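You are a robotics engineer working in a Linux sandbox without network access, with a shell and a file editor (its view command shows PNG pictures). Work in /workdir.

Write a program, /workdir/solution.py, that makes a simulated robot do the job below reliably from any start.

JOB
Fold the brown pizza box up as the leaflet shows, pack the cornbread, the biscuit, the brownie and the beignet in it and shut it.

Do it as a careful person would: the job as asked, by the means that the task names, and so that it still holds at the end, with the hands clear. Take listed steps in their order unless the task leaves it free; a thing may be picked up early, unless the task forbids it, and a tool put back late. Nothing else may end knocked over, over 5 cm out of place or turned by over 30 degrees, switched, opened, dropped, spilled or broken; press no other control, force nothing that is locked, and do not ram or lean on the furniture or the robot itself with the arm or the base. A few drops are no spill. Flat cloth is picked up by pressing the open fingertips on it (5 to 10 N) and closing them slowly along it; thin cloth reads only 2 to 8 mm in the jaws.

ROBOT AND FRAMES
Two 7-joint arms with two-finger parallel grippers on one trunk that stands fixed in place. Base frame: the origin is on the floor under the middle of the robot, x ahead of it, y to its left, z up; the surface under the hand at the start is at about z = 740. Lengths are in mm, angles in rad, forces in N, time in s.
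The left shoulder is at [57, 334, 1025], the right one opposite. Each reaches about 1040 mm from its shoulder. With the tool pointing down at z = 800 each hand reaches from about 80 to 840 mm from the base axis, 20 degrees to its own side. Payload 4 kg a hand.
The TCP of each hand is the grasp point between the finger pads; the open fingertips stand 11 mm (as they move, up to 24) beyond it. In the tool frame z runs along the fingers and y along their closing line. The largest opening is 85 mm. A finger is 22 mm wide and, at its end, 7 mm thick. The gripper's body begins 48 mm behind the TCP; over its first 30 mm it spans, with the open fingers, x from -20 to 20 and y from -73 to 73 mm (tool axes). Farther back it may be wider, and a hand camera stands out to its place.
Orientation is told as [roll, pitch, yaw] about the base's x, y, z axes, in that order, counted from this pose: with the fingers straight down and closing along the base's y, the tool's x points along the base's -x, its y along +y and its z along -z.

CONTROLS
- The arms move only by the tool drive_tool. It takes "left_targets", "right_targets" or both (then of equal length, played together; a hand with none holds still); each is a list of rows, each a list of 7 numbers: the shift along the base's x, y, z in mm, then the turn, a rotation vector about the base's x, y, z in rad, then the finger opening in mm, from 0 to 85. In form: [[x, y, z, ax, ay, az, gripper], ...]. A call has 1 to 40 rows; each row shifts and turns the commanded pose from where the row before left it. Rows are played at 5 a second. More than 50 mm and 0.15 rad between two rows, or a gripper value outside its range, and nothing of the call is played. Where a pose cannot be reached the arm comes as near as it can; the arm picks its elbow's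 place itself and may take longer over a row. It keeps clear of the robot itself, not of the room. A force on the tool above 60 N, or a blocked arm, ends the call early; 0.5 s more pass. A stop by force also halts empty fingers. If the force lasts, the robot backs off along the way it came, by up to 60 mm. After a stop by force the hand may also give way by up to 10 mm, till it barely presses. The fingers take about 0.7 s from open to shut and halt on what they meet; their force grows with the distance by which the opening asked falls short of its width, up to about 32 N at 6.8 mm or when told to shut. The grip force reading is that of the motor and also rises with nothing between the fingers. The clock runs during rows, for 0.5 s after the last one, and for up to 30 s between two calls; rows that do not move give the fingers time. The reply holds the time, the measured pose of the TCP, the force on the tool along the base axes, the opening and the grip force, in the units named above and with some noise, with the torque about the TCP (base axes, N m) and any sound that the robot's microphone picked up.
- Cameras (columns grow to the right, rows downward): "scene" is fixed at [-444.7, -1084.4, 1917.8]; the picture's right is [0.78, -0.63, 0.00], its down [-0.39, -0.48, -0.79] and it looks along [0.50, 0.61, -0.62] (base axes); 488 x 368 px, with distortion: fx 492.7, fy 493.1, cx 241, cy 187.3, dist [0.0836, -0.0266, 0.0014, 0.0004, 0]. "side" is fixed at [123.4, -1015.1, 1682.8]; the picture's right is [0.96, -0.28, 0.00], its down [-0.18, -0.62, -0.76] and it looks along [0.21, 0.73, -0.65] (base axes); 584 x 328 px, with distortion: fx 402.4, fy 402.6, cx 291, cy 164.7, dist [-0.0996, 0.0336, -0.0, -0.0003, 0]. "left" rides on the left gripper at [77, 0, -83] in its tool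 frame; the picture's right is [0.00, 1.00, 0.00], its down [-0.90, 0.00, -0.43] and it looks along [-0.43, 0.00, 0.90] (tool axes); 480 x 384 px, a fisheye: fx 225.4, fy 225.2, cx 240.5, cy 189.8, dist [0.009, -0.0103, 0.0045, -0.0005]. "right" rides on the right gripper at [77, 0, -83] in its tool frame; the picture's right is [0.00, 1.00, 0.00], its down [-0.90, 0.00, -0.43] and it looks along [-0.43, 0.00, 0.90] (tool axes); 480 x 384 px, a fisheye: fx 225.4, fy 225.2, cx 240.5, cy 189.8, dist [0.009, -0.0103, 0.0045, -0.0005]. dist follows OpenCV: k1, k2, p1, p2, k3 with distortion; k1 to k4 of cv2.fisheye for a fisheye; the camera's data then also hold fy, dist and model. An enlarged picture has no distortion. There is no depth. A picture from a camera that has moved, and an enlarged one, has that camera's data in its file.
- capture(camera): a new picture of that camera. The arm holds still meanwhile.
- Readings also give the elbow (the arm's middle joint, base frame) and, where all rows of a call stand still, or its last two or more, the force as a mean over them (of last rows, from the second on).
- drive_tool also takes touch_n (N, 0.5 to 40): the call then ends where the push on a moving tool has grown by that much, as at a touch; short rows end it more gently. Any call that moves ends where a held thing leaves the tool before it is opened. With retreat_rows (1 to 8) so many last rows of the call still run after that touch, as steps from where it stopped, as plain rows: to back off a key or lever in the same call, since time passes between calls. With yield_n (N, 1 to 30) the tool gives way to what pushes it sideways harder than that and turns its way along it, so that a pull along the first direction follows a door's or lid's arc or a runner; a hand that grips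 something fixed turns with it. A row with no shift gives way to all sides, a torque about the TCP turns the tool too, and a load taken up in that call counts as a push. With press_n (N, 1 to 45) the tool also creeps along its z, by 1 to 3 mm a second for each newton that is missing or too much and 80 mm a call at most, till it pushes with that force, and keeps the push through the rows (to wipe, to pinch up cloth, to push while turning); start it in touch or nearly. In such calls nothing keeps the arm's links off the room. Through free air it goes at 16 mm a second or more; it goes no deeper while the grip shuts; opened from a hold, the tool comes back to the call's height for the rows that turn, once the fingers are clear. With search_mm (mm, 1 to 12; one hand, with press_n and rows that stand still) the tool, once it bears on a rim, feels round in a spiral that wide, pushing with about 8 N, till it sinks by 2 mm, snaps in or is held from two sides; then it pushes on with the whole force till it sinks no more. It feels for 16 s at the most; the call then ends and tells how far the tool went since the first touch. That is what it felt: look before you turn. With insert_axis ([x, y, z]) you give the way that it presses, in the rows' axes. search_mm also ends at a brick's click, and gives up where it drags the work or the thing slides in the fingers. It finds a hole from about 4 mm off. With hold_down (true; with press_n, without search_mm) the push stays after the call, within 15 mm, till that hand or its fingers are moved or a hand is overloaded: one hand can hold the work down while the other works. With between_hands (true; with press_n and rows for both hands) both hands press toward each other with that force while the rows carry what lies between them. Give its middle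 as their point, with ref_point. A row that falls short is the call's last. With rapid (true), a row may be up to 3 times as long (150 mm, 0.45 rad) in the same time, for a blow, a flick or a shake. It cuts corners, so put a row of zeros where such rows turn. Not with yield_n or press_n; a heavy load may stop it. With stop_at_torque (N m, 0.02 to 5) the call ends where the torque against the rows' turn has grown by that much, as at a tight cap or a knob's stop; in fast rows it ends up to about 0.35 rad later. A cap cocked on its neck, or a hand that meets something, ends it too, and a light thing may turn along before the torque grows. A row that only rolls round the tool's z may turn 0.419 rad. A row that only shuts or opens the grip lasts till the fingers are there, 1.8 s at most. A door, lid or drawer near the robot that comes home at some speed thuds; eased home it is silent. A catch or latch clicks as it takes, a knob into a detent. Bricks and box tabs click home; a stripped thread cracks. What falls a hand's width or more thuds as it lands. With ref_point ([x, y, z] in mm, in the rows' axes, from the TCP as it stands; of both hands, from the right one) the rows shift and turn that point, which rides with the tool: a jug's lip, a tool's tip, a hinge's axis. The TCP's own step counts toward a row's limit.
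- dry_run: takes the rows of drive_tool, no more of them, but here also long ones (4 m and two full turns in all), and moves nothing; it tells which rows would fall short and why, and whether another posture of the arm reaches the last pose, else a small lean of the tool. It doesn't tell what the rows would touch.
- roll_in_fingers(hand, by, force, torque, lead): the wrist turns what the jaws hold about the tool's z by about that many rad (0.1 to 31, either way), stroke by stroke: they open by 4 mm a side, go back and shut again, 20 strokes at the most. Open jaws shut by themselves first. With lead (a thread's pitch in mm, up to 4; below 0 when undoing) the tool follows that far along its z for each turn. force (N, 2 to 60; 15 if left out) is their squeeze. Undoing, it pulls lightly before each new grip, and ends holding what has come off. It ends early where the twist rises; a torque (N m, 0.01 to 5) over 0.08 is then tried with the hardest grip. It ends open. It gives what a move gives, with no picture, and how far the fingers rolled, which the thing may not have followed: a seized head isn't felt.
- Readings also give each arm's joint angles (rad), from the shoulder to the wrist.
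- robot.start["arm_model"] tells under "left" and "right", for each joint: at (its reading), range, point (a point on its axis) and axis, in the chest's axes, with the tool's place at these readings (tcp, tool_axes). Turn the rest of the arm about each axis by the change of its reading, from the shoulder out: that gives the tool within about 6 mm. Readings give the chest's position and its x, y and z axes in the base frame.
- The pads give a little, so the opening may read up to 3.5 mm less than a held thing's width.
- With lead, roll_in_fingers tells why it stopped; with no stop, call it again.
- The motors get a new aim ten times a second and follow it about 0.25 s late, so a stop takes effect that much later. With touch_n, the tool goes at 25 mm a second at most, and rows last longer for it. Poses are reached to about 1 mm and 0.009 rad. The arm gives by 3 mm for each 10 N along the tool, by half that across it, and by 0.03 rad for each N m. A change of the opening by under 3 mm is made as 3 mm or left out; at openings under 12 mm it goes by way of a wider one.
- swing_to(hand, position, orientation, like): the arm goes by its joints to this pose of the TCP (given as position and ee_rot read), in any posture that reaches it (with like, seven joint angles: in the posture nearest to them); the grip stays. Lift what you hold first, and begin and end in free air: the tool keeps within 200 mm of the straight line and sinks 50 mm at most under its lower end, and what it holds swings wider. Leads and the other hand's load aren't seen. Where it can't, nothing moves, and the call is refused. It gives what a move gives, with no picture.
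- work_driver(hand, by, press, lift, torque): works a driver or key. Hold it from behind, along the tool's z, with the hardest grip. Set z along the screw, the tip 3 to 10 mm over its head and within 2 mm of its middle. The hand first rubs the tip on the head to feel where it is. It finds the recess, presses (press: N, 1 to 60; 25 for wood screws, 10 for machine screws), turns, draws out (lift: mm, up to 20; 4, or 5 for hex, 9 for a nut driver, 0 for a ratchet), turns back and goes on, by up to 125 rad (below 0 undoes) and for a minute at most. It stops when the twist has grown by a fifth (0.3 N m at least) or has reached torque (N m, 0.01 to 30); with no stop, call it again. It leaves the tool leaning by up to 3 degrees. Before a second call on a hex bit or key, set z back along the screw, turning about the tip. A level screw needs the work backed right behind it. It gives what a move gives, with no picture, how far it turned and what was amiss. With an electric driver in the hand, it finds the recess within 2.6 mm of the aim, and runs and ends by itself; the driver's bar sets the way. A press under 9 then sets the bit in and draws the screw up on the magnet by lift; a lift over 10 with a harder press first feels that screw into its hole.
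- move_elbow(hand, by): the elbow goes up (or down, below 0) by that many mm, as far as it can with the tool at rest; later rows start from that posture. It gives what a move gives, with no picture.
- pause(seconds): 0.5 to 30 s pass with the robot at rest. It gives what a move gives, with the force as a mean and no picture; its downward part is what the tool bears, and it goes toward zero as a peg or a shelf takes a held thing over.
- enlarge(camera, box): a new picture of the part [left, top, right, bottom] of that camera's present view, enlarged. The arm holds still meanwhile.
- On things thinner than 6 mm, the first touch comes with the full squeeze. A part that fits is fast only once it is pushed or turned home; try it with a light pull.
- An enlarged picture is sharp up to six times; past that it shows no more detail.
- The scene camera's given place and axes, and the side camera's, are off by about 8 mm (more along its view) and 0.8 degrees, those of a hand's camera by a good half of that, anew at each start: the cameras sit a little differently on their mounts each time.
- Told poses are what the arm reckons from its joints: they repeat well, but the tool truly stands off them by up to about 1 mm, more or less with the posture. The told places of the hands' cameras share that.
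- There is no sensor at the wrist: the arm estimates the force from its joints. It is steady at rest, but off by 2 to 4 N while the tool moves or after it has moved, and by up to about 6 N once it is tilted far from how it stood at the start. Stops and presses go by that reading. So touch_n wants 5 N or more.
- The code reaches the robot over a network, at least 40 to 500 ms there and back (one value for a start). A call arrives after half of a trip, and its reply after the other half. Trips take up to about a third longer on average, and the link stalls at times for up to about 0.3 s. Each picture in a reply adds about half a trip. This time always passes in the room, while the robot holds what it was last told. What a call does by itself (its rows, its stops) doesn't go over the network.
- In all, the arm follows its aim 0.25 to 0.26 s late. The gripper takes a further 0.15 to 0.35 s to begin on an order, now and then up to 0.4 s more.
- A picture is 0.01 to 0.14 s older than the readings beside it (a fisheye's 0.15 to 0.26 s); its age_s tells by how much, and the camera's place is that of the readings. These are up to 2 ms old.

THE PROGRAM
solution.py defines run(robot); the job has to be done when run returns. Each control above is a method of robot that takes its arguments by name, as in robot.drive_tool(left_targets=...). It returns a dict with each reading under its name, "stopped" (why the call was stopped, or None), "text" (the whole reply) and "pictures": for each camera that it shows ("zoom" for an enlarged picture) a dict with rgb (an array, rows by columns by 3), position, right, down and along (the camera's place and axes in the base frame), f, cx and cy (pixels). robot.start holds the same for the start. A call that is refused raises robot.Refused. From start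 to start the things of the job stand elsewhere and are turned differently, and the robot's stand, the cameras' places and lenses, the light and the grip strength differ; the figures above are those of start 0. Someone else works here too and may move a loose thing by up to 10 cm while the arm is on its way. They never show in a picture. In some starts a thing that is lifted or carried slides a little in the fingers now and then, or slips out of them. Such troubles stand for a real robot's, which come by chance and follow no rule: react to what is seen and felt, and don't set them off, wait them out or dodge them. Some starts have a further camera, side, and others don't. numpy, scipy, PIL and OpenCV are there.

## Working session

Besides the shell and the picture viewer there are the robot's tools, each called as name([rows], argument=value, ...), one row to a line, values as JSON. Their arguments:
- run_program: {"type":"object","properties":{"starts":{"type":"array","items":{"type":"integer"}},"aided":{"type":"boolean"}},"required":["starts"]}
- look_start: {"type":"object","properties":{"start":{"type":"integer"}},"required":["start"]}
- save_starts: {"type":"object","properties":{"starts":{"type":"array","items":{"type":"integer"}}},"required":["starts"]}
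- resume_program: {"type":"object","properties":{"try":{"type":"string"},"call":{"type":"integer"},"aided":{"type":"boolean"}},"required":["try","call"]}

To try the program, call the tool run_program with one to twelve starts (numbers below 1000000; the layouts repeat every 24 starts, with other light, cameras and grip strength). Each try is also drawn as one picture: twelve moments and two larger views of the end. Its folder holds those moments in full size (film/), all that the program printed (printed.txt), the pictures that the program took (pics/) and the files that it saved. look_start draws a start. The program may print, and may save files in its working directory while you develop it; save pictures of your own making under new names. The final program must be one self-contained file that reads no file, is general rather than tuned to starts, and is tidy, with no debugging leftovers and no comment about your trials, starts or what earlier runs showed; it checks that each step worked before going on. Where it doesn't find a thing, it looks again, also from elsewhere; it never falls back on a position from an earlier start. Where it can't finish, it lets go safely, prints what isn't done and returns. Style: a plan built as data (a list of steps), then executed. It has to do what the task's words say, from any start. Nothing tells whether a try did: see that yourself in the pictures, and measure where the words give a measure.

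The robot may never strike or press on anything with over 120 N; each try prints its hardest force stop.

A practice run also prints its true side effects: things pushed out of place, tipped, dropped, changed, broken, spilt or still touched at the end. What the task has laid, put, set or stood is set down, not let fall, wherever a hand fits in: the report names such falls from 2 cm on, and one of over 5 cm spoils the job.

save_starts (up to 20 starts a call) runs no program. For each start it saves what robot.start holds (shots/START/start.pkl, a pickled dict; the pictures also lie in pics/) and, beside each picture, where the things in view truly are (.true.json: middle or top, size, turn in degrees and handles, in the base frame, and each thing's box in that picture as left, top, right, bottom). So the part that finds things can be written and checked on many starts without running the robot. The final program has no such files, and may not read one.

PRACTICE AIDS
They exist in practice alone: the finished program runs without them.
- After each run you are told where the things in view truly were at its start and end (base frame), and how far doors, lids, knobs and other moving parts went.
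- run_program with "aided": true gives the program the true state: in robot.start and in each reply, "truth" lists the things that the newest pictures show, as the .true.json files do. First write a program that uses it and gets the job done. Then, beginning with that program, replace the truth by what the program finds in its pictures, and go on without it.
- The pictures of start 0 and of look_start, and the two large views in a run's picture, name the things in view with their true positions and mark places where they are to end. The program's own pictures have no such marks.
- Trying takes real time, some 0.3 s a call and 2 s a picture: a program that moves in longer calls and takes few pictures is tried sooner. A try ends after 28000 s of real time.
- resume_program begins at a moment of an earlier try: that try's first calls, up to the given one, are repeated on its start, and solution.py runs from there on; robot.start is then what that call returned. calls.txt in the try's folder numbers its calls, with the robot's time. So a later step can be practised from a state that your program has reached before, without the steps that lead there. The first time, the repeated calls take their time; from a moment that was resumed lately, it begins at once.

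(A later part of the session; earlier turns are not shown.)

View /workdir/work/m_scene0.png

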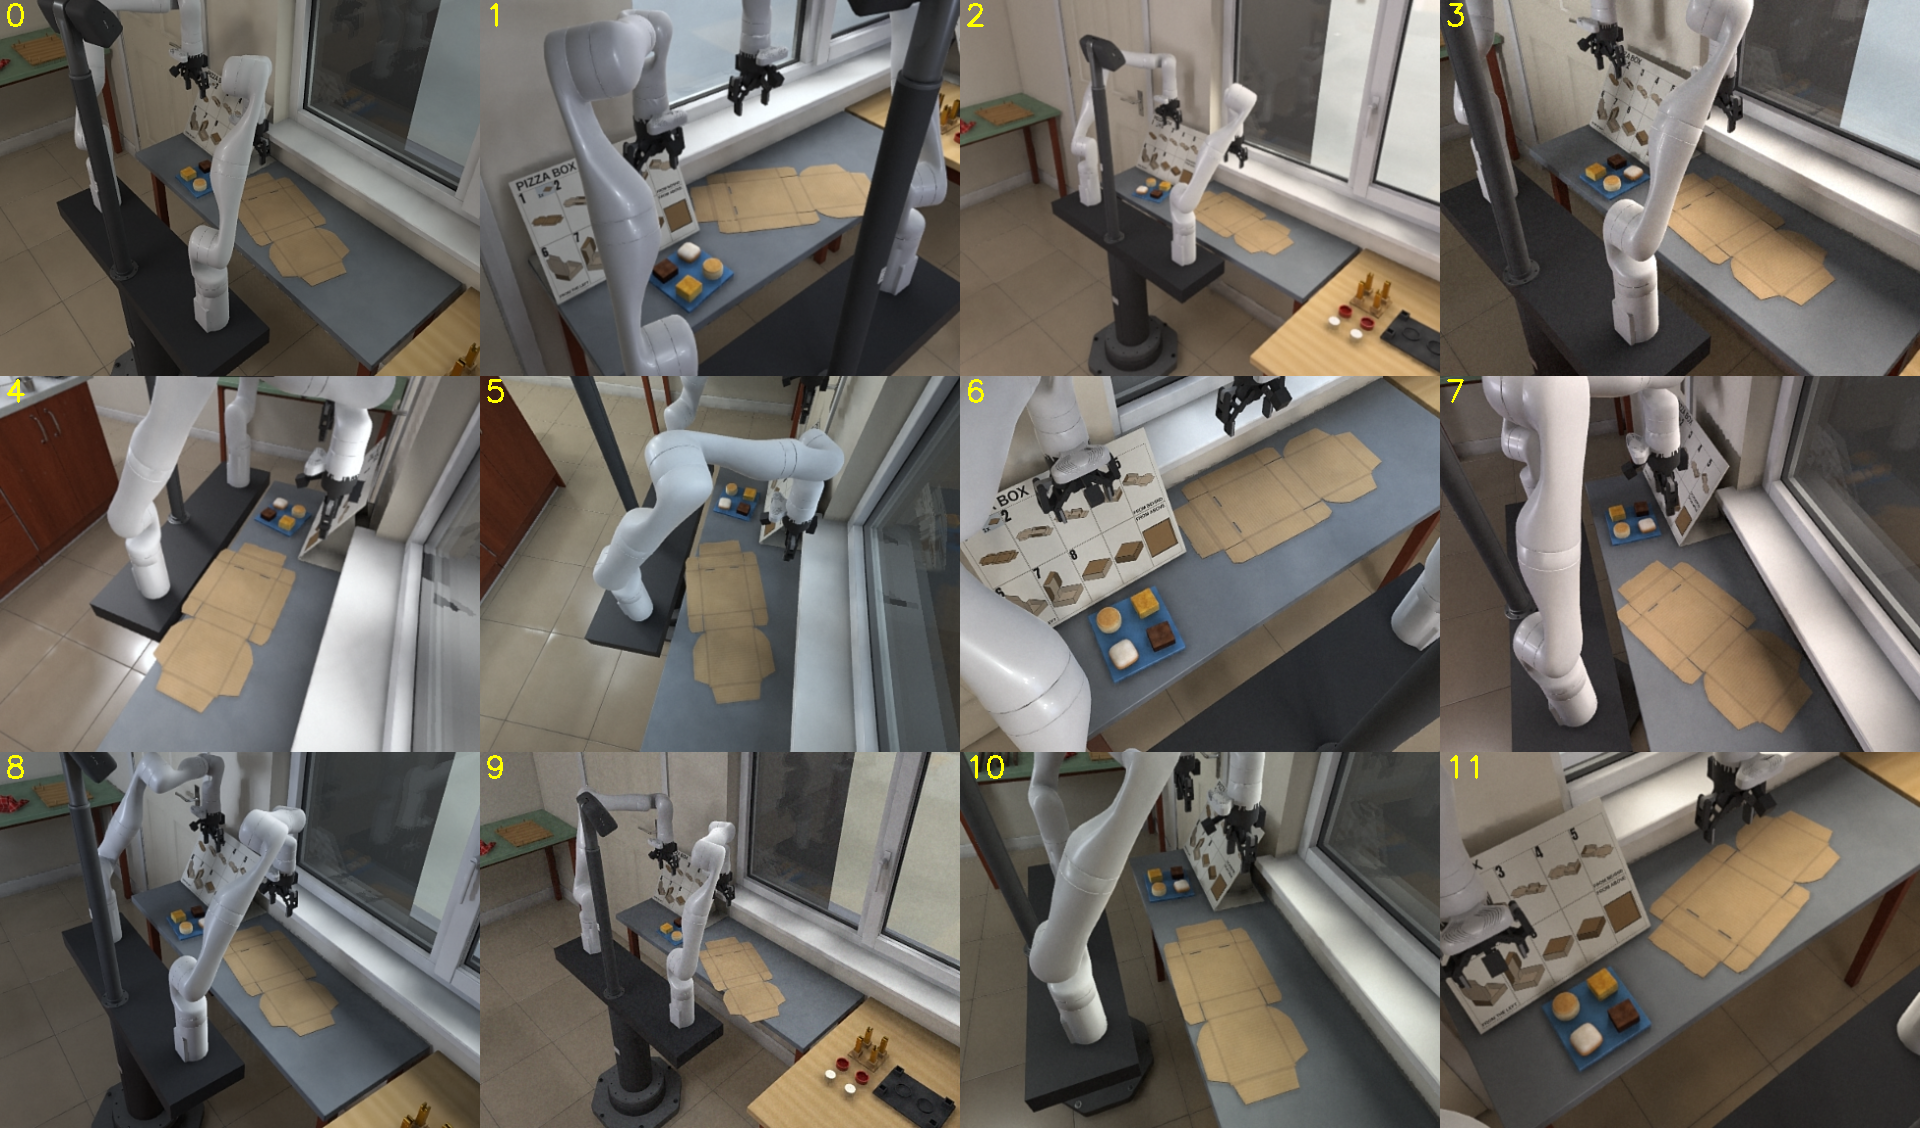

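View /workdir/work/m_right0.png

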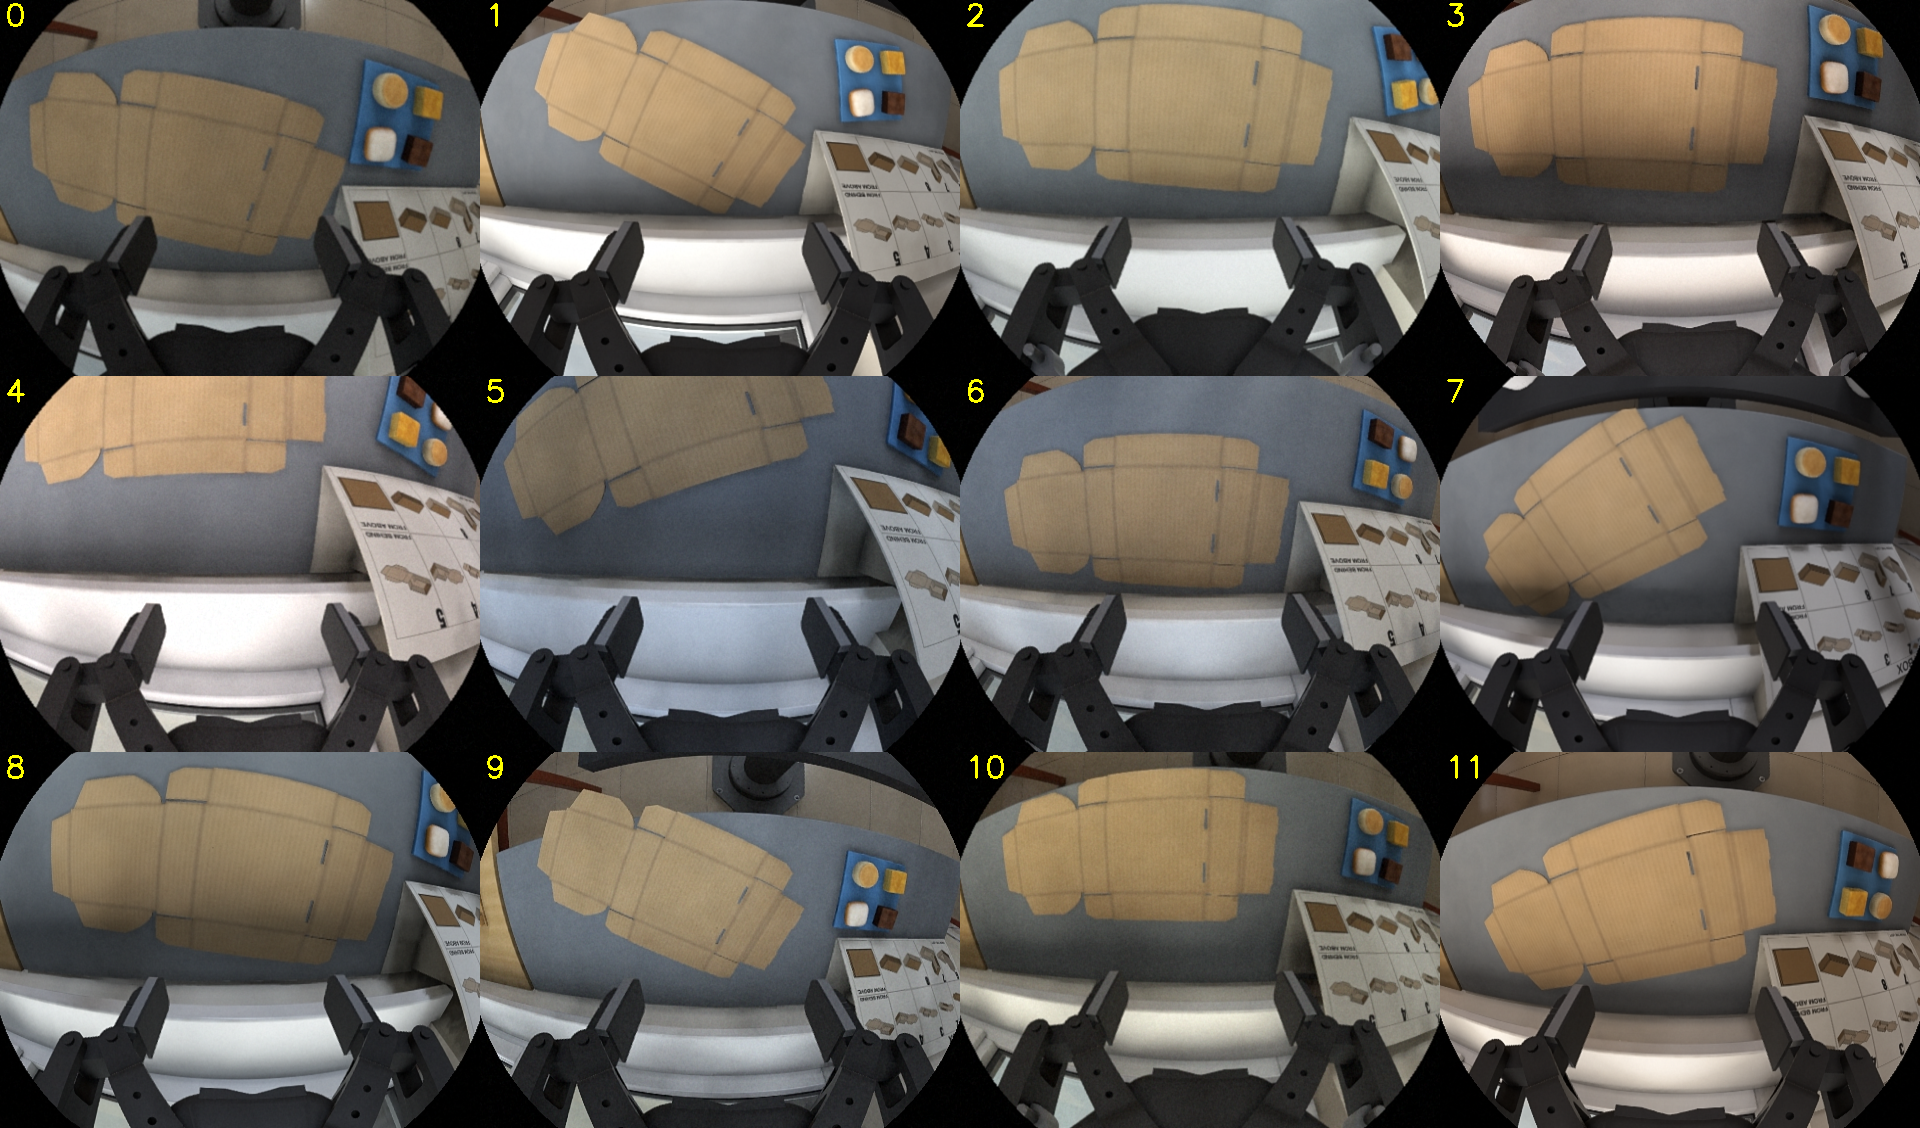

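```bash
cd /workdir; cat > solution.py <<'E'
import numpy as np, json, pickle
from scipy.spatial.transform import Rotation as Rot
def run(robot):
    s=robot.start
    print(json.dumps(s.get('truth'),indent=0)[:200])
    r=robot.enlarge(camera='scene',box=[0,130,260,330])
    print(r['text']); print(r.keys())
    print({k:v for k,v in r['pictures']['zoom'].items() if k!='rgb'})
    # left hand: back, and look forward
    r=robot.drive_tool(left_targets=[[-25,0,0,0,-0.08,0,85]]*5)
    print(r['text']); print(r.keys(), r['pictures'].keys())
    r=robot.capture(camera='left')
    r=robot.enlarge(camera='left',box=[60,0,420,280])
    for b in [[90,20,240,140],[240,20,390,140],[90,120,240,240],[240,120,390,240]]:
        robot.enlarge(camera='left',box=b)
    r=robot.capture(camera='right')
    for b in [[60,20,240,160],[200,20,380,160],[60,100,240,240],[200,100,380,240]]:
        r=robot.enlarge(camera='right',box=b)
    print(json.dumps(r.get('truth')))
E
```

```text
(no output)
```

run_program(starts=[6], aided=true)

```text
start 6: the program ran to its end; ended at 10 s after 13 calls; force stops 0; side effects: none; picture: runs/003_start6/film.png
truly, at the start (base frame, mm): brown pizza box middle [524.0, -257.0, 741.0], turned 177.0 degrees; cornbread middle [418.0, 132.0, 764.0], turned 87.0 degrees; brown pizza box inside top [524.0, -259.0, 743.0], turned 177.0 degrees; biscuit middle [428.0, 216.0, 765.0], turned 83.0 degrees; brownie middle [334.0, 141.0, 762.0], turned 80.0 degrees; beignet middle [344.0, 226.0, 764.0], turned 90.0 degrees; box leaflet middle [589.0, 185.0, 873.0], turned -90.0 degrees; brown pizza box front wall middle [531.0, -138.0, 741.0], turned to -0.0 degrees (shut 90.0, open 0.0); blue serving board middle [381.0, 179.0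, 745.0], turned 83.0 degrees; brown pizza box wall top middle [533.0, -107.0, 741.0], turned to -0.0 degrees (shut 90.0, open 0.0); brown pizza box right front ear middle [417.0, -133.0, 741.0], turned to -0.0 degrees (shut 90.0, open 0.0); brown pizza box right side middle [410.0, -250.0, 741.0], turned to -0.0 degrees (shut 90.0, open 0.0); brown pizza box inner wall middle [534.0, -77.0, 741.0], turned to -0.0 degrees (shut 90.0, open 0.0); brown pizza box left front ear middle [645.0, -146.0, 741.0], turned to -0.0 degrees (shut 90.0, open 0.0); brown pizza box left side middle [638.0, -264.0, 741.0], turned to -0.0 degrees (shut 90.0, open 0.0); brown pizza box back wall middle [517.0, -376.0, 741.0], turned to -0.0 degrees (shut 90.0, open 0.0)
truly, at the end (base frame, mm): brown pizza box middle [524.0, -257.0, 741.0], turned 177.0 degrees; cornbread middle [418.0, 132.0, 764.0], turned 87.0 degrees; brown pizza box inside top [524.0, -259.0, 743.0], turned 177.0 degrees; biscuit middle [428.0, 216.0, 765.0], turned 83.0 degrees; brownie middle [334.0, 141.0, 762.0], turned 80.0 degrees; beignet middle [344.0, 226.0, 764.0], turned 90.0 degrees; box leaflet middle [589.0, 185.0, 873.0], turned -90.0 degrees; blue serving board middle [381.0, 179.0, 745.0], turned 83.0 degrees; brown pizza box front wall middle [531.0, -138.0, 741.0], turned to -0.0 degrees (shut 90.0, open 0.0); brown pizza box wall top middle [533.0, -107.0, 741.0], turned to -0.0 degrees (shut 90.0, open 0.0); brown pizza box right front ear middle [417.0, -133.0, 741.0], turned to -0.0 degrees (shut 90.0, open 0.0); brown pizza box right side middle [410.0, -250.0, 741.0], turned to -0.0 degrees (shut 90.0, open 0.0); brown pizza box inner wall middle [534.0, -77.0, 741.0], turned to -0.0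 degrees (shut 90.0, open 0.0); brown pizza box left front ear middle [645.0, -146.0, 741.0], turned to -0.0 degrees (shut 90.0, open 0.0); brown pizza box left side middle [638.0, -264.0, 741.0], turned to -0.0 degrees (shut 90.0, open 0.0); brown pizza box back wall middle [517.0, -376.0, 741.0], turned to -0.0 degrees (shut 90.0, open 0.0)
truly, parts that move: brown pizza box front wall turns from 90 (shut) to 0 (open) degrees: -0 at the start, -0 to -0 on the way, -0 at the end; brown pizza box wall top turns from 90 (shut) to 0 (open) degrees: -0 at the start, -0 to -0 on the way, -0 at the end; brown pizza box right front ear turns from 90 (shut) to 0 (open) degrees: -0 at the start, -0 to -0 on the way, -0 at the end; brown pizza box right side turns from 90 (shut) to 0 (open) degrees: -0 at the start, -0 to -0 on the way, -0 at the end; brown pizza box inner wall turns from 90 (shut) to 0 (open) degrees: -0 at the start, -0 to -0 on the way, -0 at the end; brown pizza box left front ear turns from 90 (shut) to 0 (open) degrees: -0 at the start, -0 to -0 on the way, -0 at the end; brown pizza box left side turns from 90 (shut) to 0 (open) degrees: -0 at the start, -0 to -0 on the way, -0 at the end; brown pizza box back wall turns from 90 (shut) to 0 (open) degrees: -0 at the start, -0 to -0 on the way, -0 at the end
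": 87.0, "tilt": 0, "foot_top_z": [750.0, 778.0]}, {"name": "brown pizza box inside", "top": [524.0, -259.0, 743.0], "size": [146.0, 146.0], "yaw": 177.0}, {"name": "biscuit", "centre": [428.0, 216.0, 765.0], "size": [53.0, 53.0, 31.0], "yaw": 83.0, "tilt": 0, "foot_top_z": [750.0, 781.0]}, {"name": "brownie", "centre": [334.0, 141.0, 762.0], "size": [50.0, 46.0, 24.0], "yaw": 80.0, "tilt": 0, "foot_top_z": [750.0, 774.0]}, {"name": "beignet", "centre": [344.0, 226.0, 764.0], "size": [54.0, 54.0, 29.0], "yaw": 90.0, "tilt": 0, "foot_top_z": [750.0, 779.0]}, {"name": "box leaflet", "centre": [589.0, 185.0, 873.0], "size": [420.0, 193.0, 265.0], "yaw": -90.0, "tilt": 0, "foot_top_z": [740.0, 1005.0]}, {"name": "blue serving board", "centre": [381.0, 179.0, 745.0], "size": [165.0, 165.0, 10.0], "yaw": 83.0, "tilt": 0, "foot_top_z": [740.0, 750.0]}, {"name": "brown pizza box front wall", "centre": [531.0, -138.0, 741.0], "moves": "turns", "axis": [1.0, -0.06, 0.0], "pivot": [529.0, -165.0, 741.0], "now": -0.0, "shut_open": [90.0, 0.0]}, {"name": "brown pizza box wall top", "centre": [533.0, -107.0, 741.0], "moves": "turns", "axis": [1.0, -0.06, 0.0], "pivot": [532.0, -111.0, 741.0], "now": -0.0, "shut_open": [90.0, 0.0]}, {"name": "brown pizza box right front ear", "centre": [417.0, -133.0, 741.0], "handles": [[422.0, -111.0, 741.0]], "moves": "turns", "axis": [1.0, -0.06, 0.0], "pivot": [414.0, -162.0, 741.0], "now": -0.0, "shut_open": [90.0, 0.0]}, {"name": "brown pizza box right side", "centre": [410.0, -250.0, 741.0], "moves": "turns", "axis": [0.06, 1.0, 0.0], "pivot": [437.0, -252.0, 741.0], "now": -0.0, "shut_open": [90.0, 0.0]}, {"name": "brown pizza box inner wall", "centre": [534.0, -77.0, 741.0], "handles": [[536.0, -58.0, 741.0]], "moves": "turns", "axis": [1.0,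 -0.06, 0.0], "pivot": [533.0, -104.0, 741.0], "now": -0.0, "shut_open": [90.0, 0.0]}, {"name": "brown pizza box left front ear", "centre": [645.0, -146.0, 741.0], "handles": [[635.0, -123.0, 741.0]], "moves": "turns", "axis": [1.0, -0.06, 0.0], "pivot": [644.0, -176.0, 741.0], "now": -0.0, "shut_open": [90.0, 0.0]}, {"name": "brown pizza box left side", "centre": [638.0, -264.0, 741.0], "moves": "turns", "axis": [-0.06, -1.0, 0.0], "pivot": [610.0, -262.0, 741.0], "now": -0.0, "shut_open": [90.0, 0.0]}, {"name": "brown pizza box back wall", "centre": [517.0, -376.0, 741.0], "moves": "turns", "axis": [-1.0, 0.06, 0.0], "pivot": [518.0, -348.0, 741.0], "now": -0.0, "shut_open": [90.0, 0.0]}]
```

```bash
cd /workdir; ls -R runs; cat runs/003_start6/printed.txt | cut -c1-600; cat runs/003_start6/calls.txt
```

```text
runs:
003_start6

runs/003_start6:
calls.txt
film
film.png
pics
printed.txt
solution.py

runs/003_start6/film:
00_0s.png
01_0s.png
02_0s.png
03_5s.png
04_5s.png
05_5s.png
06_5s.png
07_5s.png
08_5s.png
09_10s.png
10_10s.png
11_10s.png

runs/003_start6/pics:
000_left.json
000_left.png
000_right.json
000_right.png
000_scene.json
000_scene.png
000_side.json
000_side.png
001_zoom.json
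001_zoom.png
003_left.json
003_left.png
004_zoom.json
004_zoom.png
005_zoom.json
005_zoom.png
006_zoom.json
006_zoom.png
008_zoom.json
008_zoom.png
009_zoom.json
009_zoom.png
010_right.json
010_right.png
011_zoom.json
011_zoom.png
012_zoom.json
012_zoom.png
013_zoom.json
013_zoom.png
014_zoom.json
014_zoom.png
[
{
"name": "brown pizza box",
"centre": [
524.0,
-257.0,
741.0
],
"size": [
173.0,
183.0,
3.0
],
"yaw": 177.0,
"tilt": 0,
"foot_top_z": [
740.0,
743.0
]
},
{
"name": "cornbread",
"centre": [
418.0,
1
1.88 times; it has an f, cx and cy of its own
dict_keys(['stopped', 'text', '1.88 times; it has an f, cx and cy of its own', 'truth', 'pictures'])
{'position': array([ -69.2,  301.9, 1671.3]), 'right': array([-0.5359, -0.8443,  0.    ]), 'down': array([-0.7106,  0.451 , -0.5401]), 'along': array([ 0.456 , -0.2894, -0.8416]), 'f': 880.0, 'cx': 447.9, 'cy': 107.3, 'age_s': 0.045}
time: 2.7
left_position: [391.5, 168.9, 1016.4]
left_ee_rot: [0.002, -0.398, 0.003]
left_ft_force: [0.6, -1.2, 2.8]
left_wrist_torque: [-0.01, 0.24, 0.12]
left_gripper_width: 85.1
left_grasp_force: 0.0
left_joint angles: [-0.148, -0.016, -0.775, 2.056, 0.312, 0.796, 2.325]
left_elbow: [47.9, 335.1, 1444.9]
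right_position: [507.2, -195.1, 1034.5]
right_ee_rot: [0.0, 0.0, 0.0]
right_ft_force: [-0.7, 0.1, -0.3]
right_wrist_torque: [-0.06, -0.06, -0.03]
right_gripper_width: 85.1
right_grasp_force: 0.1
right_joint angles: [-0.232, 0.531, -0.878, 1.381, 0.405, 1.415, 2.503]
right_elbow: [260.8, -385.0, 1390.0]
left joints allow a turn about the tool's z of: [0.698, -5.411]
chest position: [-0.0, -0.1, 1024.7]
chest axes: [[1.0, 0.0001, 0.0], [-0.0001, 1.0, 0.0], [0.0, 0.0, 1.0]]
dict_keys(['stopped', 'text', 'time', 'left_position', 'left_ee_rot', 'left_ft_force', 'left_wrist_torque', 'left_gripper_width', 'left_grasp_force', 'left_joint angles', 'left_elbow', 'right_position', 'right_ee_rot', 'right_ft_force', 'right_wrist_torque', 'right_gripper_width', 'right_grasp_force', 'right_joint angles', 'right_elbow', "left joints allow a turn about the tool's z of", 'chest position', 'chest axes', 'truth', 'pictures']) dict_keys([])
[{"name": "brown pizza box", "centre": [524.0, -257.0, 741.0], "size": [173.0, 183.0, 3.0], "yaw": 177.0, "tilt": 0, "foot_top_z": [740.0, 743.0]}, {"name": "cornbread", "centre": [418.0, 132.0, 764.0], "size": [48.0, 48.0, 28.0], "yaw": 87.0, "tilt": 0, "foot_top_z": [750.0, 778.0]}, {"name": "brown pizza box inside", "top": [524.0, -259.0, 743.0], "size": [146.0, 146.0], "yaw": 177.0}, {"name": "biscuit", "centre": [428.0, 216.0, 765.0], "size": [53.0, 53.0, 31.0], "yaw": 83.0, "tilt": 0, "foot_top_z": [750.0, 781.0]}, {"name": "brownie", "centre": [334.0, 141.0, 762.0], "size": [50.0, 46.0,
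1 0.3 s enlarge
2 2.7 s drive_tool
3 3.1 s capture
4 3.8 s enlarge
5 4.5 s enlarge
6 5.1 s enlarge
7 5.7 s enlarge
8 6.4 s enlarge
9 7.1 s capture
10 7.7 s enlarge
11 8.3 s enlarge
12 9.0 s enlarge
13 9.6 s enlarge
```

View /workdir/runs/003_start6/pics/004_zoom.png

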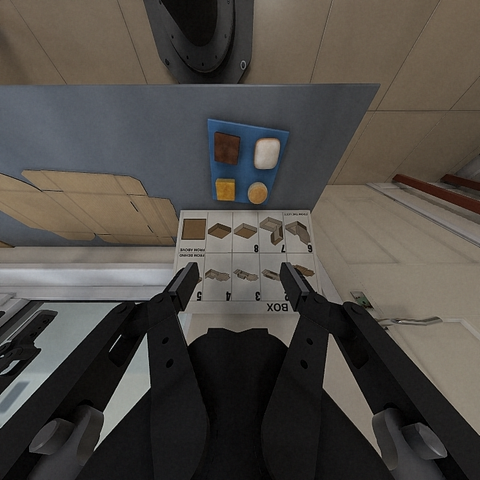

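View /workdir/runs/003_start6/pics/001_zoom.png

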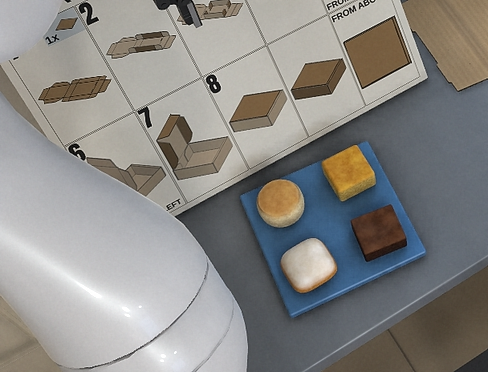

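```bash
cd /workdir; cat > solution.py <<'E'
import numpy as np, json, pickle, cv2
def proj(c,P):
    d=np.array(P,float)-c['position']; v=np.array([d@c['right'],d@c['down'],d@c['along']])
    r=np.hypot(v[0],v[1]); th=np.arctan2(r,v[2]); k=c['dist']
    td=th*(1+k[0]*th**2+k[1]*th**4+k[2]*th**6+k[3]*th**8)
    return np.array([c['cx']+c['f']*td*v[0]/r,c['cy']+c['fy']*td*v[1]/r])
def run(robot):
    r=robot.drive_tool(left_targets=[[-13,1,3,0,-0.11,0,85]]*10)
    print(r['text'])
    r=robot.capture(camera='left'); c=r['pictures']['left']
    for row,(x,z) in enumerate([(600,920),(535,810)]):
        for k in range(5):
            y=185+168-84*k
            p=proj(c,[x,y,z]); print(p)
            h=48
            robot.enlarge(camera='left',box=[int(p[0]-h),int(max(0,p[1]-h)),int(p[0]+h),int(p[1]+h)])
    r=robot.enlarge(camera='left',box=[90,20,390,260])
E
```

```text
(no output)
```

run_program(starts=[6])

```text
start 6: the program ran to its end; ended at 11 s after 13 calls; force stops 0; side effects: none; picture: runs/004_start6/film.png
truly, at the start (base frame, mm): brown pizza box middle [524.0, -257.0, 741.0], turned 177.0 degrees; cornbread middle [418.0, 132.0, 764.0], turned 87.0 degrees; brown pizza box inside top [524.0, -259.0, 743.0], turned 177.0 degrees; biscuit middle [428.0, 216.0, 765.0], turned 83.0 degrees; brownie middle [334.0, 141.0, 762.0], turned 80.0 degrees; beignet middle [344.0, 226.0, 764.0], turned 90.0 degrees; box leaflet middle [589.0, 185.0, 873.0], turned -90.0 degrees; brown pizza box front wall middle [531.0, -138.0, 741.0], turned to -0.0 degrees (shut 90.0, open 0.0); blue serving board middle [381.0, 179.0, 745.0], turned 83.0 degrees; brown pizza box wall top middle [533.0, -107.0, 741.0], turned to -0.0 degrees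 (shut 90.0, open 0.0); brown pizza box right front ear middle [417.0, -133.0, 741.0], turned to -0.0 degrees (shut 90.0, open 0.0); brown pizza box right side middle [410.0, -250.0, 741.0], turned to -0.0 degrees (shut 90.0, open 0.0); brown pizza box inner wall middle [534.0, -77.0, 741.0], turned to -0.0 degrees (shut 90.0, open 0.0); brown pizza box left front ear middle [645.0, -146.0, 741.0], turned to -0.0 degrees (shut 90.0, open 0.0); brown pizza box left side middle [638.0, -264.0, 741.0], turned to -0.0 degrees (shut 90.0, open 0.0); brown pizza box back wall middle [517.0, -376.0, 741.0], turned to -0.0 degrees (shut 90.0, open 0.0)
truly, at the end (base frame, mm): brown pizza box middle [524.0, -257.0, 741.0], turned 177.0 degrees; cornbread middle [418.0, 132.0, 764.0], turned 87.0 degrees; brown pizza box inside top [524.0, -259.0, 743.0], turned 177.0 degrees; biscuit middle [428.0, 216.0, 765.0], turned 83.0 degrees; brownie middle [334.0, 141.0, 762.0], turned 80.0 degrees; beignet middle [344.0, 226.0, 764.0], turned 90.0 degrees; box leaflet middle [589.0, 185.0, 873.0], turned -90.0 degrees; brown pizza box front wall middle [531.0, -138.0, 741.0], turned to -0.0 degrees (shut 90.0, open 0.0); blue serving board middle [381.0, 179.0, 745.0], turned 83.0 degrees; brown pizza box wall top middle [533.0, -107.0, 741.0], turned to -0.0 degrees (shut 90.0, open 0.0); brown pizza box right front ear middle [417.0, -133.0, 741.0], turned to -0.0 degrees (shut 90.0, open 0.0); brown pizza box right side middle [410.0, -250.0, 741.0], turned to -0.0 degrees (shut 90.0, open 0.0); brown pizza box inner wall middle [534.0, -77.0, 741.0], turned to -0.0 degrees (shut 90.0, open 0.0); brown pizza box left front ear middle [645.0, -146.0, 741.0], turned to -0.0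 degrees (shut 90.0, open 0.0); brown pizza box left side middle [638.0, -264.0, 741.0], turned to -0.0 degrees (shut 90.0, open 0.0); brown pizza box back wall middle [517.0, -376.0, 741.0], turned to -0.0 degrees (shut 90.0, open 0.0)
truly, parts that move: brown pizza box front wall turns from 90 (shut) to 0 (open) degrees: -0 at the start, -0 to -0 on the way, -0 at the end; brown pizza box wall top turns from 90 (shut) to 0 (open) degrees: -0 at the start, -0 to -0 on the way, -0 at the end; brown pizza box right front ear turns from 90 (shut) to 0 (open) degrees: -0 at the start, -0 to -0 on the way, -0 at the end; brown pizza box right side turns from 90 (shut) to 0 (open) degrees: -0 at the start, -0 to -0 on the way, -0 at the end; brown pizza box inner wall turns from 90 (shut) to 0 (open) degrees: -0 at the start, -0 to -0 on the way, -0 at the end; brown pizza box left front ear turns from 90 (shut) to 0 (open) degrees: -0 at the start, -0 to -0 on the way, -0 at the end; brown pizza box left side turns from 90 (shut) to 0 (open) degrees: -0 at the start, -0 to -0 on the way, -0 at the end; brown pizza box back wall turns from 90 (shut) to 0 (open) degrees: -0 at the start, -0 to -0 on the way, -0 at the end
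time: 3.1
left_position: [390.1, 178.0, 1045.5]
left_ee_rot: [0.002, -1.068, 0.003]
left_ft_force: [0.5, -1.5, 2.3]
left_wrist_torque: [-0.03, 0.27, 0.34]
left_gripper_width: 85.1
left_grasp_force: 0.0
left_joint angles: [-0.684, -0.689, -1.114, 2.527, 1.166, -0.051, 1.299]
left_elbow: [-157.1, 165.1, 1345.9]
left hand out of reach, approached as far as the arm can: row 10 (row 10: joint 4 at its end (1 is at the shoulder); short by 4.0 mm and 0.035 rad)
right_position: [507.2, -195.2, 1034.5]
right_ee_rot: [0.0, 0.0, 0.0]
right_ft_force: [0.0, 0.3, 0.4]
right_wrist_torque: [-0.1, 0.06, 0.02]
right_gripper_width: 85.1
right_grasp_force: 0.1
right_joint angles: [-0.232, 0.531, -0.878, 1.381, 0.405, 1.415, 2.503]
right_elbow: [260.8, -385.0, 1390.0]
left joints allow a turn about the tool's z of: [2.094, -6.283]
chest position: [-0.0, -0.1, 1024.7]
chest axes: [[1.0, 0.0, 0.0], [0.0, 1.0, 0.0], [0.0, 0.0, 1.0]]
[350.71240392 139.72834238]
[301.53345315 136.63845794]
[245.89047344 135.24223545]
[189.5839985  136.01983481]
[138.79941848 138.65776447]
[358.5342442   60.22856792]
[306.295013    51.68573711]
[246.52355208  47.87988102]
[185.96147657  50.26383602]
[131.8400167   57.85385142]
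```

```bash
cd /workdir; ls runs/004_start6/pics; python3 -c "
import cv2,glob,numpy as np
f=sorted(glob.glob('runs/004_start6/pics/*zoom.png'))
ims=[cv2.resize(cv2.imread(x),(480,480))[::-1,::-1] for x in f[:10]]
cv2.imwrite('work/leaf1.png',np.vstack([np.hstack(ims[:3]),np.hstack(ims[3:6])]))
cv2.imwrite('work/leaf2.png',np.vstack([np.hstack(ims[6:8]),np.hstack(ims[8:10])]))
cv2.imwrite('work/leaf3.png',cv2.resize(cv2.imread(f[10])[::-1,::-1],None,fx=2,fy=2))
"
```

```text
000_left.json
000_left.png
000_right.json
000_right.png
000_scene.json
000_scene.png
000_side.json
000_side.png
002_left.json
002_left.png
003_zoom.json
003_zoom.png
004_zoom.json
004_zoom.png
005_zoom.json
005_zoom.png
007_zoom.json
007_zoom.png
008_zoom.json
008_zoom.png
009_zoom.json
009_zoom.png
010_zoom.json
010_zoom.png
011_zoom.json
011_zoom.png
012_zoom.json
012_zoom.png
013_zoom.json
013_zoom.png
014_zoom.json
014_zoom.png
```

View /workdir/work/leaf1.png

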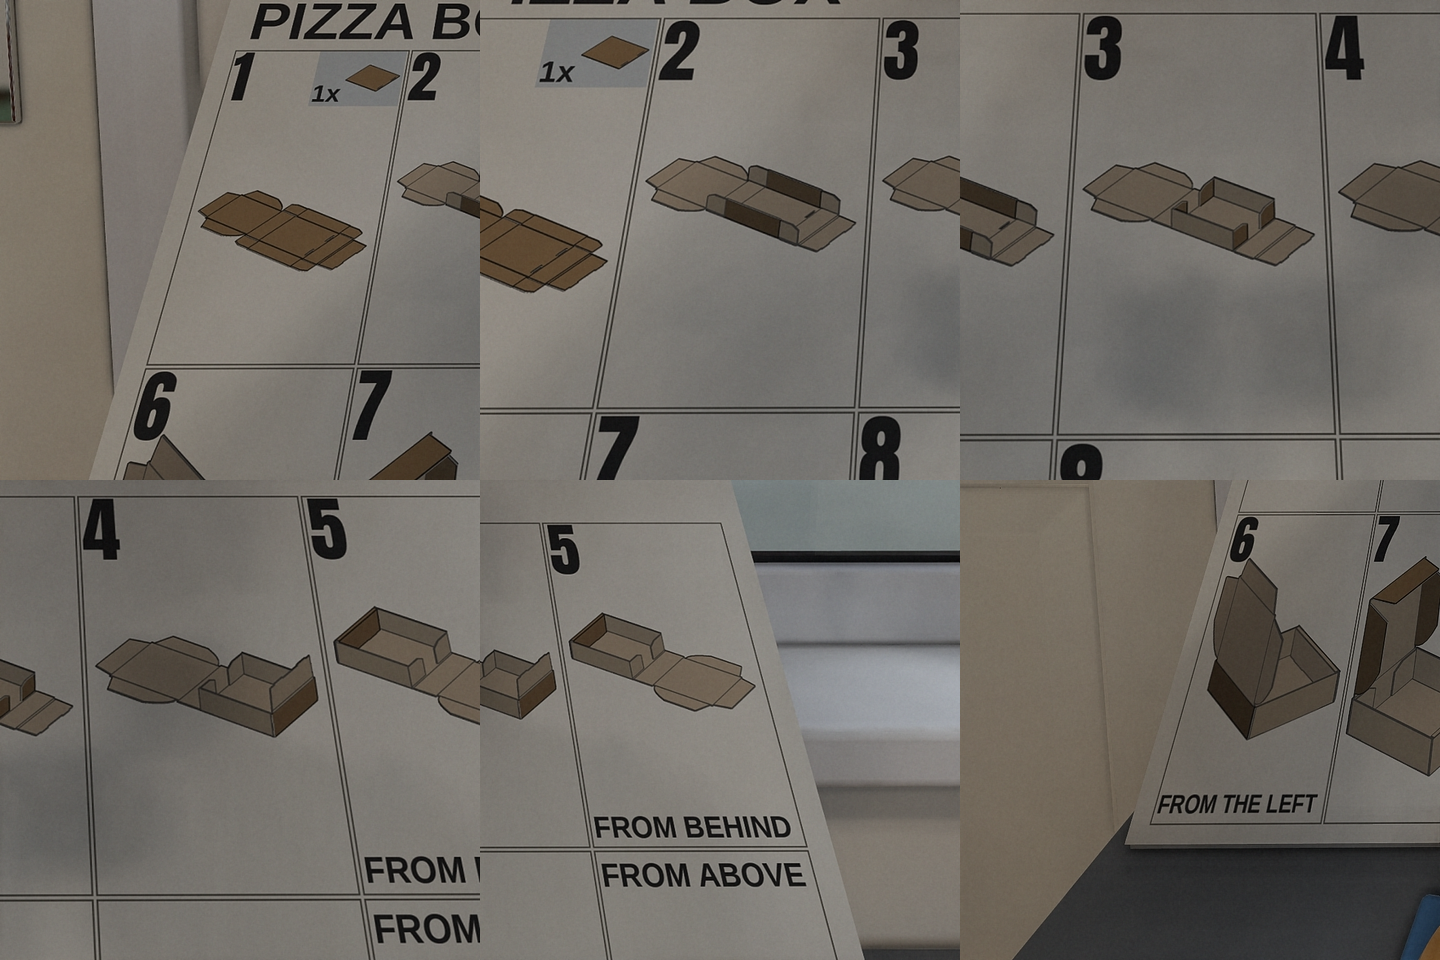

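View /workdir/work/leaf2.png

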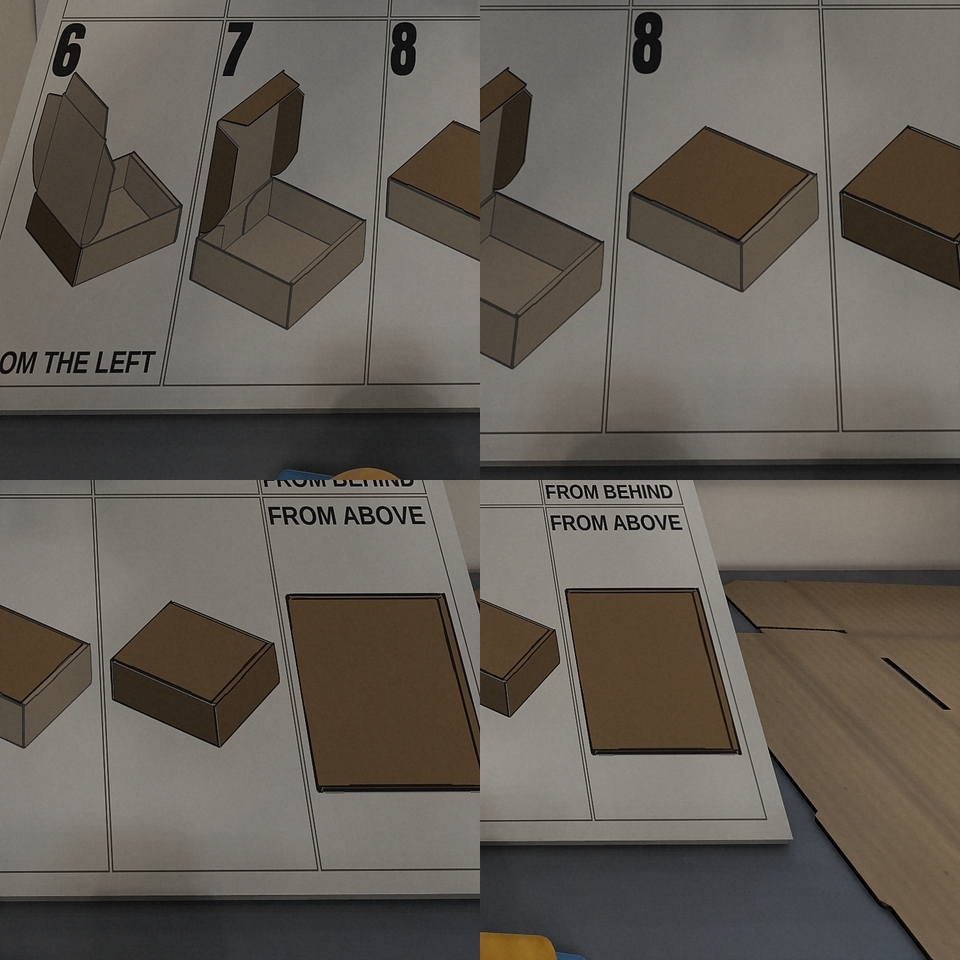

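View /workdir/work/leaf3.png

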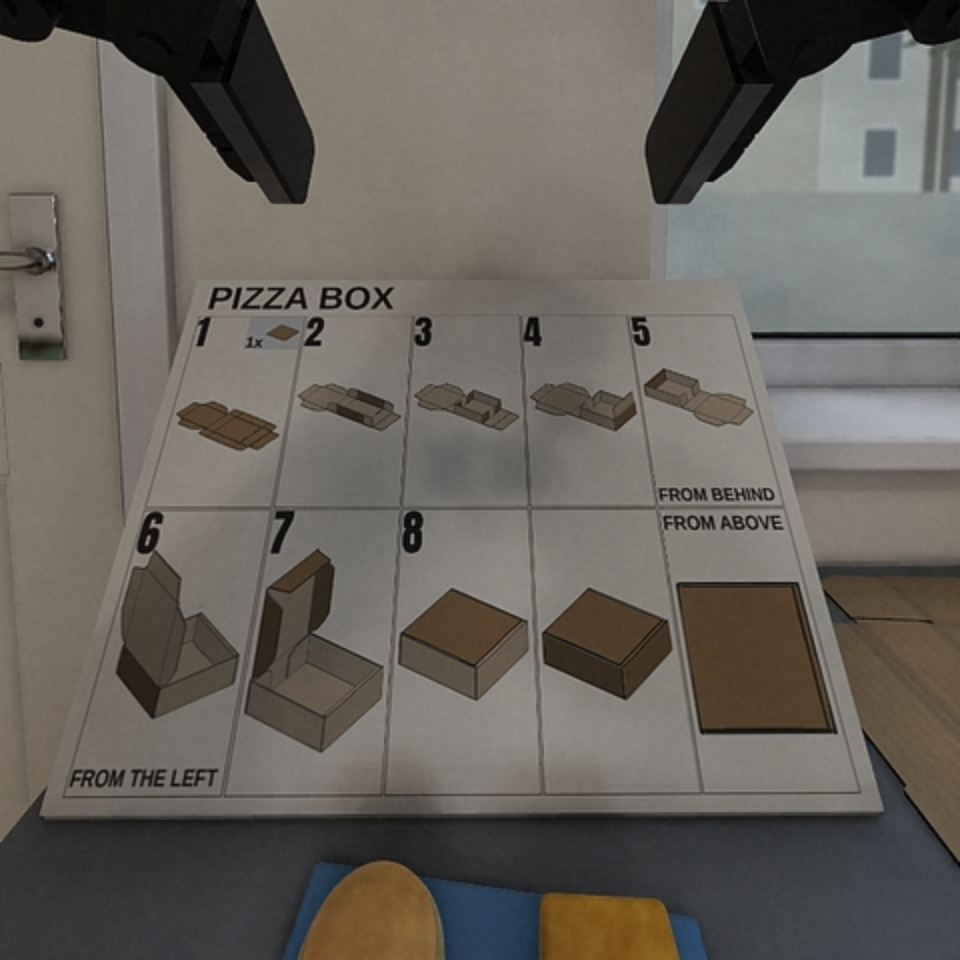

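```bash
cd /workdir; python3 - <<'E'
import json,glob,numpy as np,collections
N=collections.defaultdict(list)
for s in range(24):
    T={}
    for f in glob.glob(f'shots/{s}/pics/*.true.json'):
        for t in json.load(open(f))['things']: T[t['name']]=t
    b=T['brown pizza box']; c=np.array(b['centre']); 
    ax=np.array(T['brown pizza box left side']['centre'])-np.array(T['brown pizza box right side']['centre'])
    a=np.arctan2(ax[1],ax[0])
    R=np.array([[np.cos(a),np.sin(a),0],[-np.sin(a),np.cos(a),0],[0,0,1]])
    for n,t in T.items():
        if 'pizza' in n:
            N[n].append(np.r_[R@(np.array(t.get('centre',t.get('top')))-c),R@(np.array(t.get('pivot',c))-c),R@(np.array(t.get('handles',[c])[0])-c)])
        else: N[n].append(np.zeros(1))
np.set_printoptions(precision=1,suppress=True,linewidth=200)
for n,v in N.items(): print(n,len(v),np.mean(v,0),np.std(v,0).max().round(2))
E
cat > solution.py <<'E'
import numpy as np, json, pickle, cv2
def run(robot):
    T={t['name']:t for t in robot.start['truth']}
    c=np.array(T['brown pizza box']['centre'])
    cur=np.array(robot.start['right_position'])
    for dy in [150,60,-30,-120,-210,-300]:
        tgt=np.array([c[0]+77+20,c[1]+dy,900.])
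        d=tgt-cur; n=int(np.ceil(np.linalg.norm(d)/45))
        r=robot.drive_tool(right_targets=[list(d/n)+[0,0,0,85]]*n+[[0,0,0,0,0,0,85]]*2); cur=tgt
        robot.capture(camera='right')
        for b in [[180,0,300,100],[180,70,300,170],[180,130,300,230]]:
            robot.enlarge(camera='right',box=b)
E
```

```text
Traceback (most recent call last):
  File "<stdin>", line 8, in <module>
KeyError: 'brown pizza box right side'
```

run_program(starts=[10], aided=true)

```text
start 10: the program ran to its end; ended at 16 s after 30 calls; force stops 0; side effects: none; picture: runs/005_start10/film.png
truly, at the start (base frame, mm): brown pizza box middle [445.0, -264.0, 741.0], turned 178.0 degrees; cornbread middle [370.0, 222.0, 764.0], turned -91.0 degrees; brown pizza box inside top [445.0, -265.0, 743.0], turned 178.0 degrees; biscuit middle [363.0, 137.0, 765.0], turned -95.0 degrees; brownie middle [455.0, 215.0, 762.0], turned -98.0 degrees; beignet middle [448.0, 130.0, 764.0], turned -88.0 degrees; box leaflet middle [624.0, 192.0, 873.0], turned -92.0 degrees; blue serving board middle [409.0, 176.0, 745.0], turned -95.0 degrees; brown pizza box left front ear middle [563.0, -150.0, 741.0], turned to -0.0 degrees (shut 90.0, open 0.0); brown pizza box front wall middle [449.0, -144.0, 741.0], turned to -0.0 degrees (shut 90.0, open 0.0); brown pizza box wall top middle [450.0, -113.0, 741.0], turned to -0.0 degrees (shut 90.0, open 0.0); brown pizza box left side middle [559.0, -267.0, 741.0], turned to -0.0 degrees (shut 90.0, open 0.0); brown pizza box inner wall middle [451.0, -83.0, 741.0], turned to -0.0 degrees (shut 90.0, open 0.0); brown pizza box right front ear middle [335.0, -142.0, 741.0], turned to -0.0 degrees (shut 90.0,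 open 0.0); brown pizza box right side middle [331.0, -260.0, 741.0], turned to -0.0 degrees (shut 90.0, open 0.0); brown pizza box left back ear middle [555.0, -385.0, 741.0], turned to 0.0 degrees (shut 90.0, open 0.0)
truly, at the end (base frame, mm): brown pizza box middle [445.0, -264.0, 741.0], turned 178.0 degrees; cornbread middle [370.0, 222.0, 764.0], turned -91.0 degrees; brown pizza box inside top [445.0, -265.0, 743.0], turned 178.0 degrees; biscuit middle [363.0, 137.0, 765.0], turned -95.0 degrees; brownie middle [455.0, 215.0, 762.0], turned -98.0 degrees; beignet middle [448.0, 130.0, 764.0], turned -88.0 degrees; brown pizza box left lid wing middle [541.0, -503.0, 741.0], turned to 0.0 degrees (shut 90.0, open 0.0); brown pizza box lid flap middle [434.0, -606.0, 741.0], turned to 0.0 degrees (shut 90.0, open 0.0); brown pizza box lid middle [437.0, -497.0, 741.0], turned to 0.0 degrees (shut 90.0, open 0.0); box leaflet middle [624.0, 192.0, 873.0], turned -92.0 degrees; brown pizza box left back ear middle [555.0, -385.0, 741.0], turned to 0.0 degrees (shut 90.0, open 0.0); brown pizza box back wall middle [441.0, -383.0, 741.0], turned to -0.0 degrees (shut 90.0, open 0.0); brown pizza box right lid wing middle [334.0, -497.0, 741.0], turned to 0.0 degrees (shut 90.0, open 0.0); blue serving board middle [409.0, 176.0, 745.0], turned -95.0 degrees; brown pizza box right back ear middle [327.0, -377.0, 741.0], turned to 0.0 degrees (shut 90.0, open 0.0); brown pizza box left side middle [559.0, -267.0, 741.0], turned to -0.0 degrees (shut 90.0, open 0.0)
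truly, parts that move: brown pizza box left front ear turns from 90 (shut) to 0 (open) degrees: -0 at the start, -0 to -0 on the way, -0 at the end; brown pizza box front wall turns from 90 (shut) to 0 (open) degrees: -0 at the start, -0 to -0 on the way, -0 at the end; brown pizza box wall top turns from 90 (shut) to 0 (open) degrees: -0 at the start, -0 to -0 on the way, -0 at the end; brown pizza box left side turns from 90 (shut) to 0 (open) degrees: -0 at the start, -0 to -0 on the way, -0 at the end; brown pizza box inner wall turns from 90 (shut) to 0 (open) degrees: -0 at the start, -0 to -0 on the way, -0 at the end; brown pizza box right front ear turns from 90 (shut) to 0 (open) degrees: -0 at the start, -0 to -0 on the way, -0 at the end; brown pizza box right side turns from 90 (shut) to 0 (open) degrees: -0 at the start, -0 to -0 on the way, -0 at the end; brown pizza box left back ear turns from 90 (shut) to 0 (open) degrees: 0 at the start, 0 to 0 on the way, 0 at the end
```

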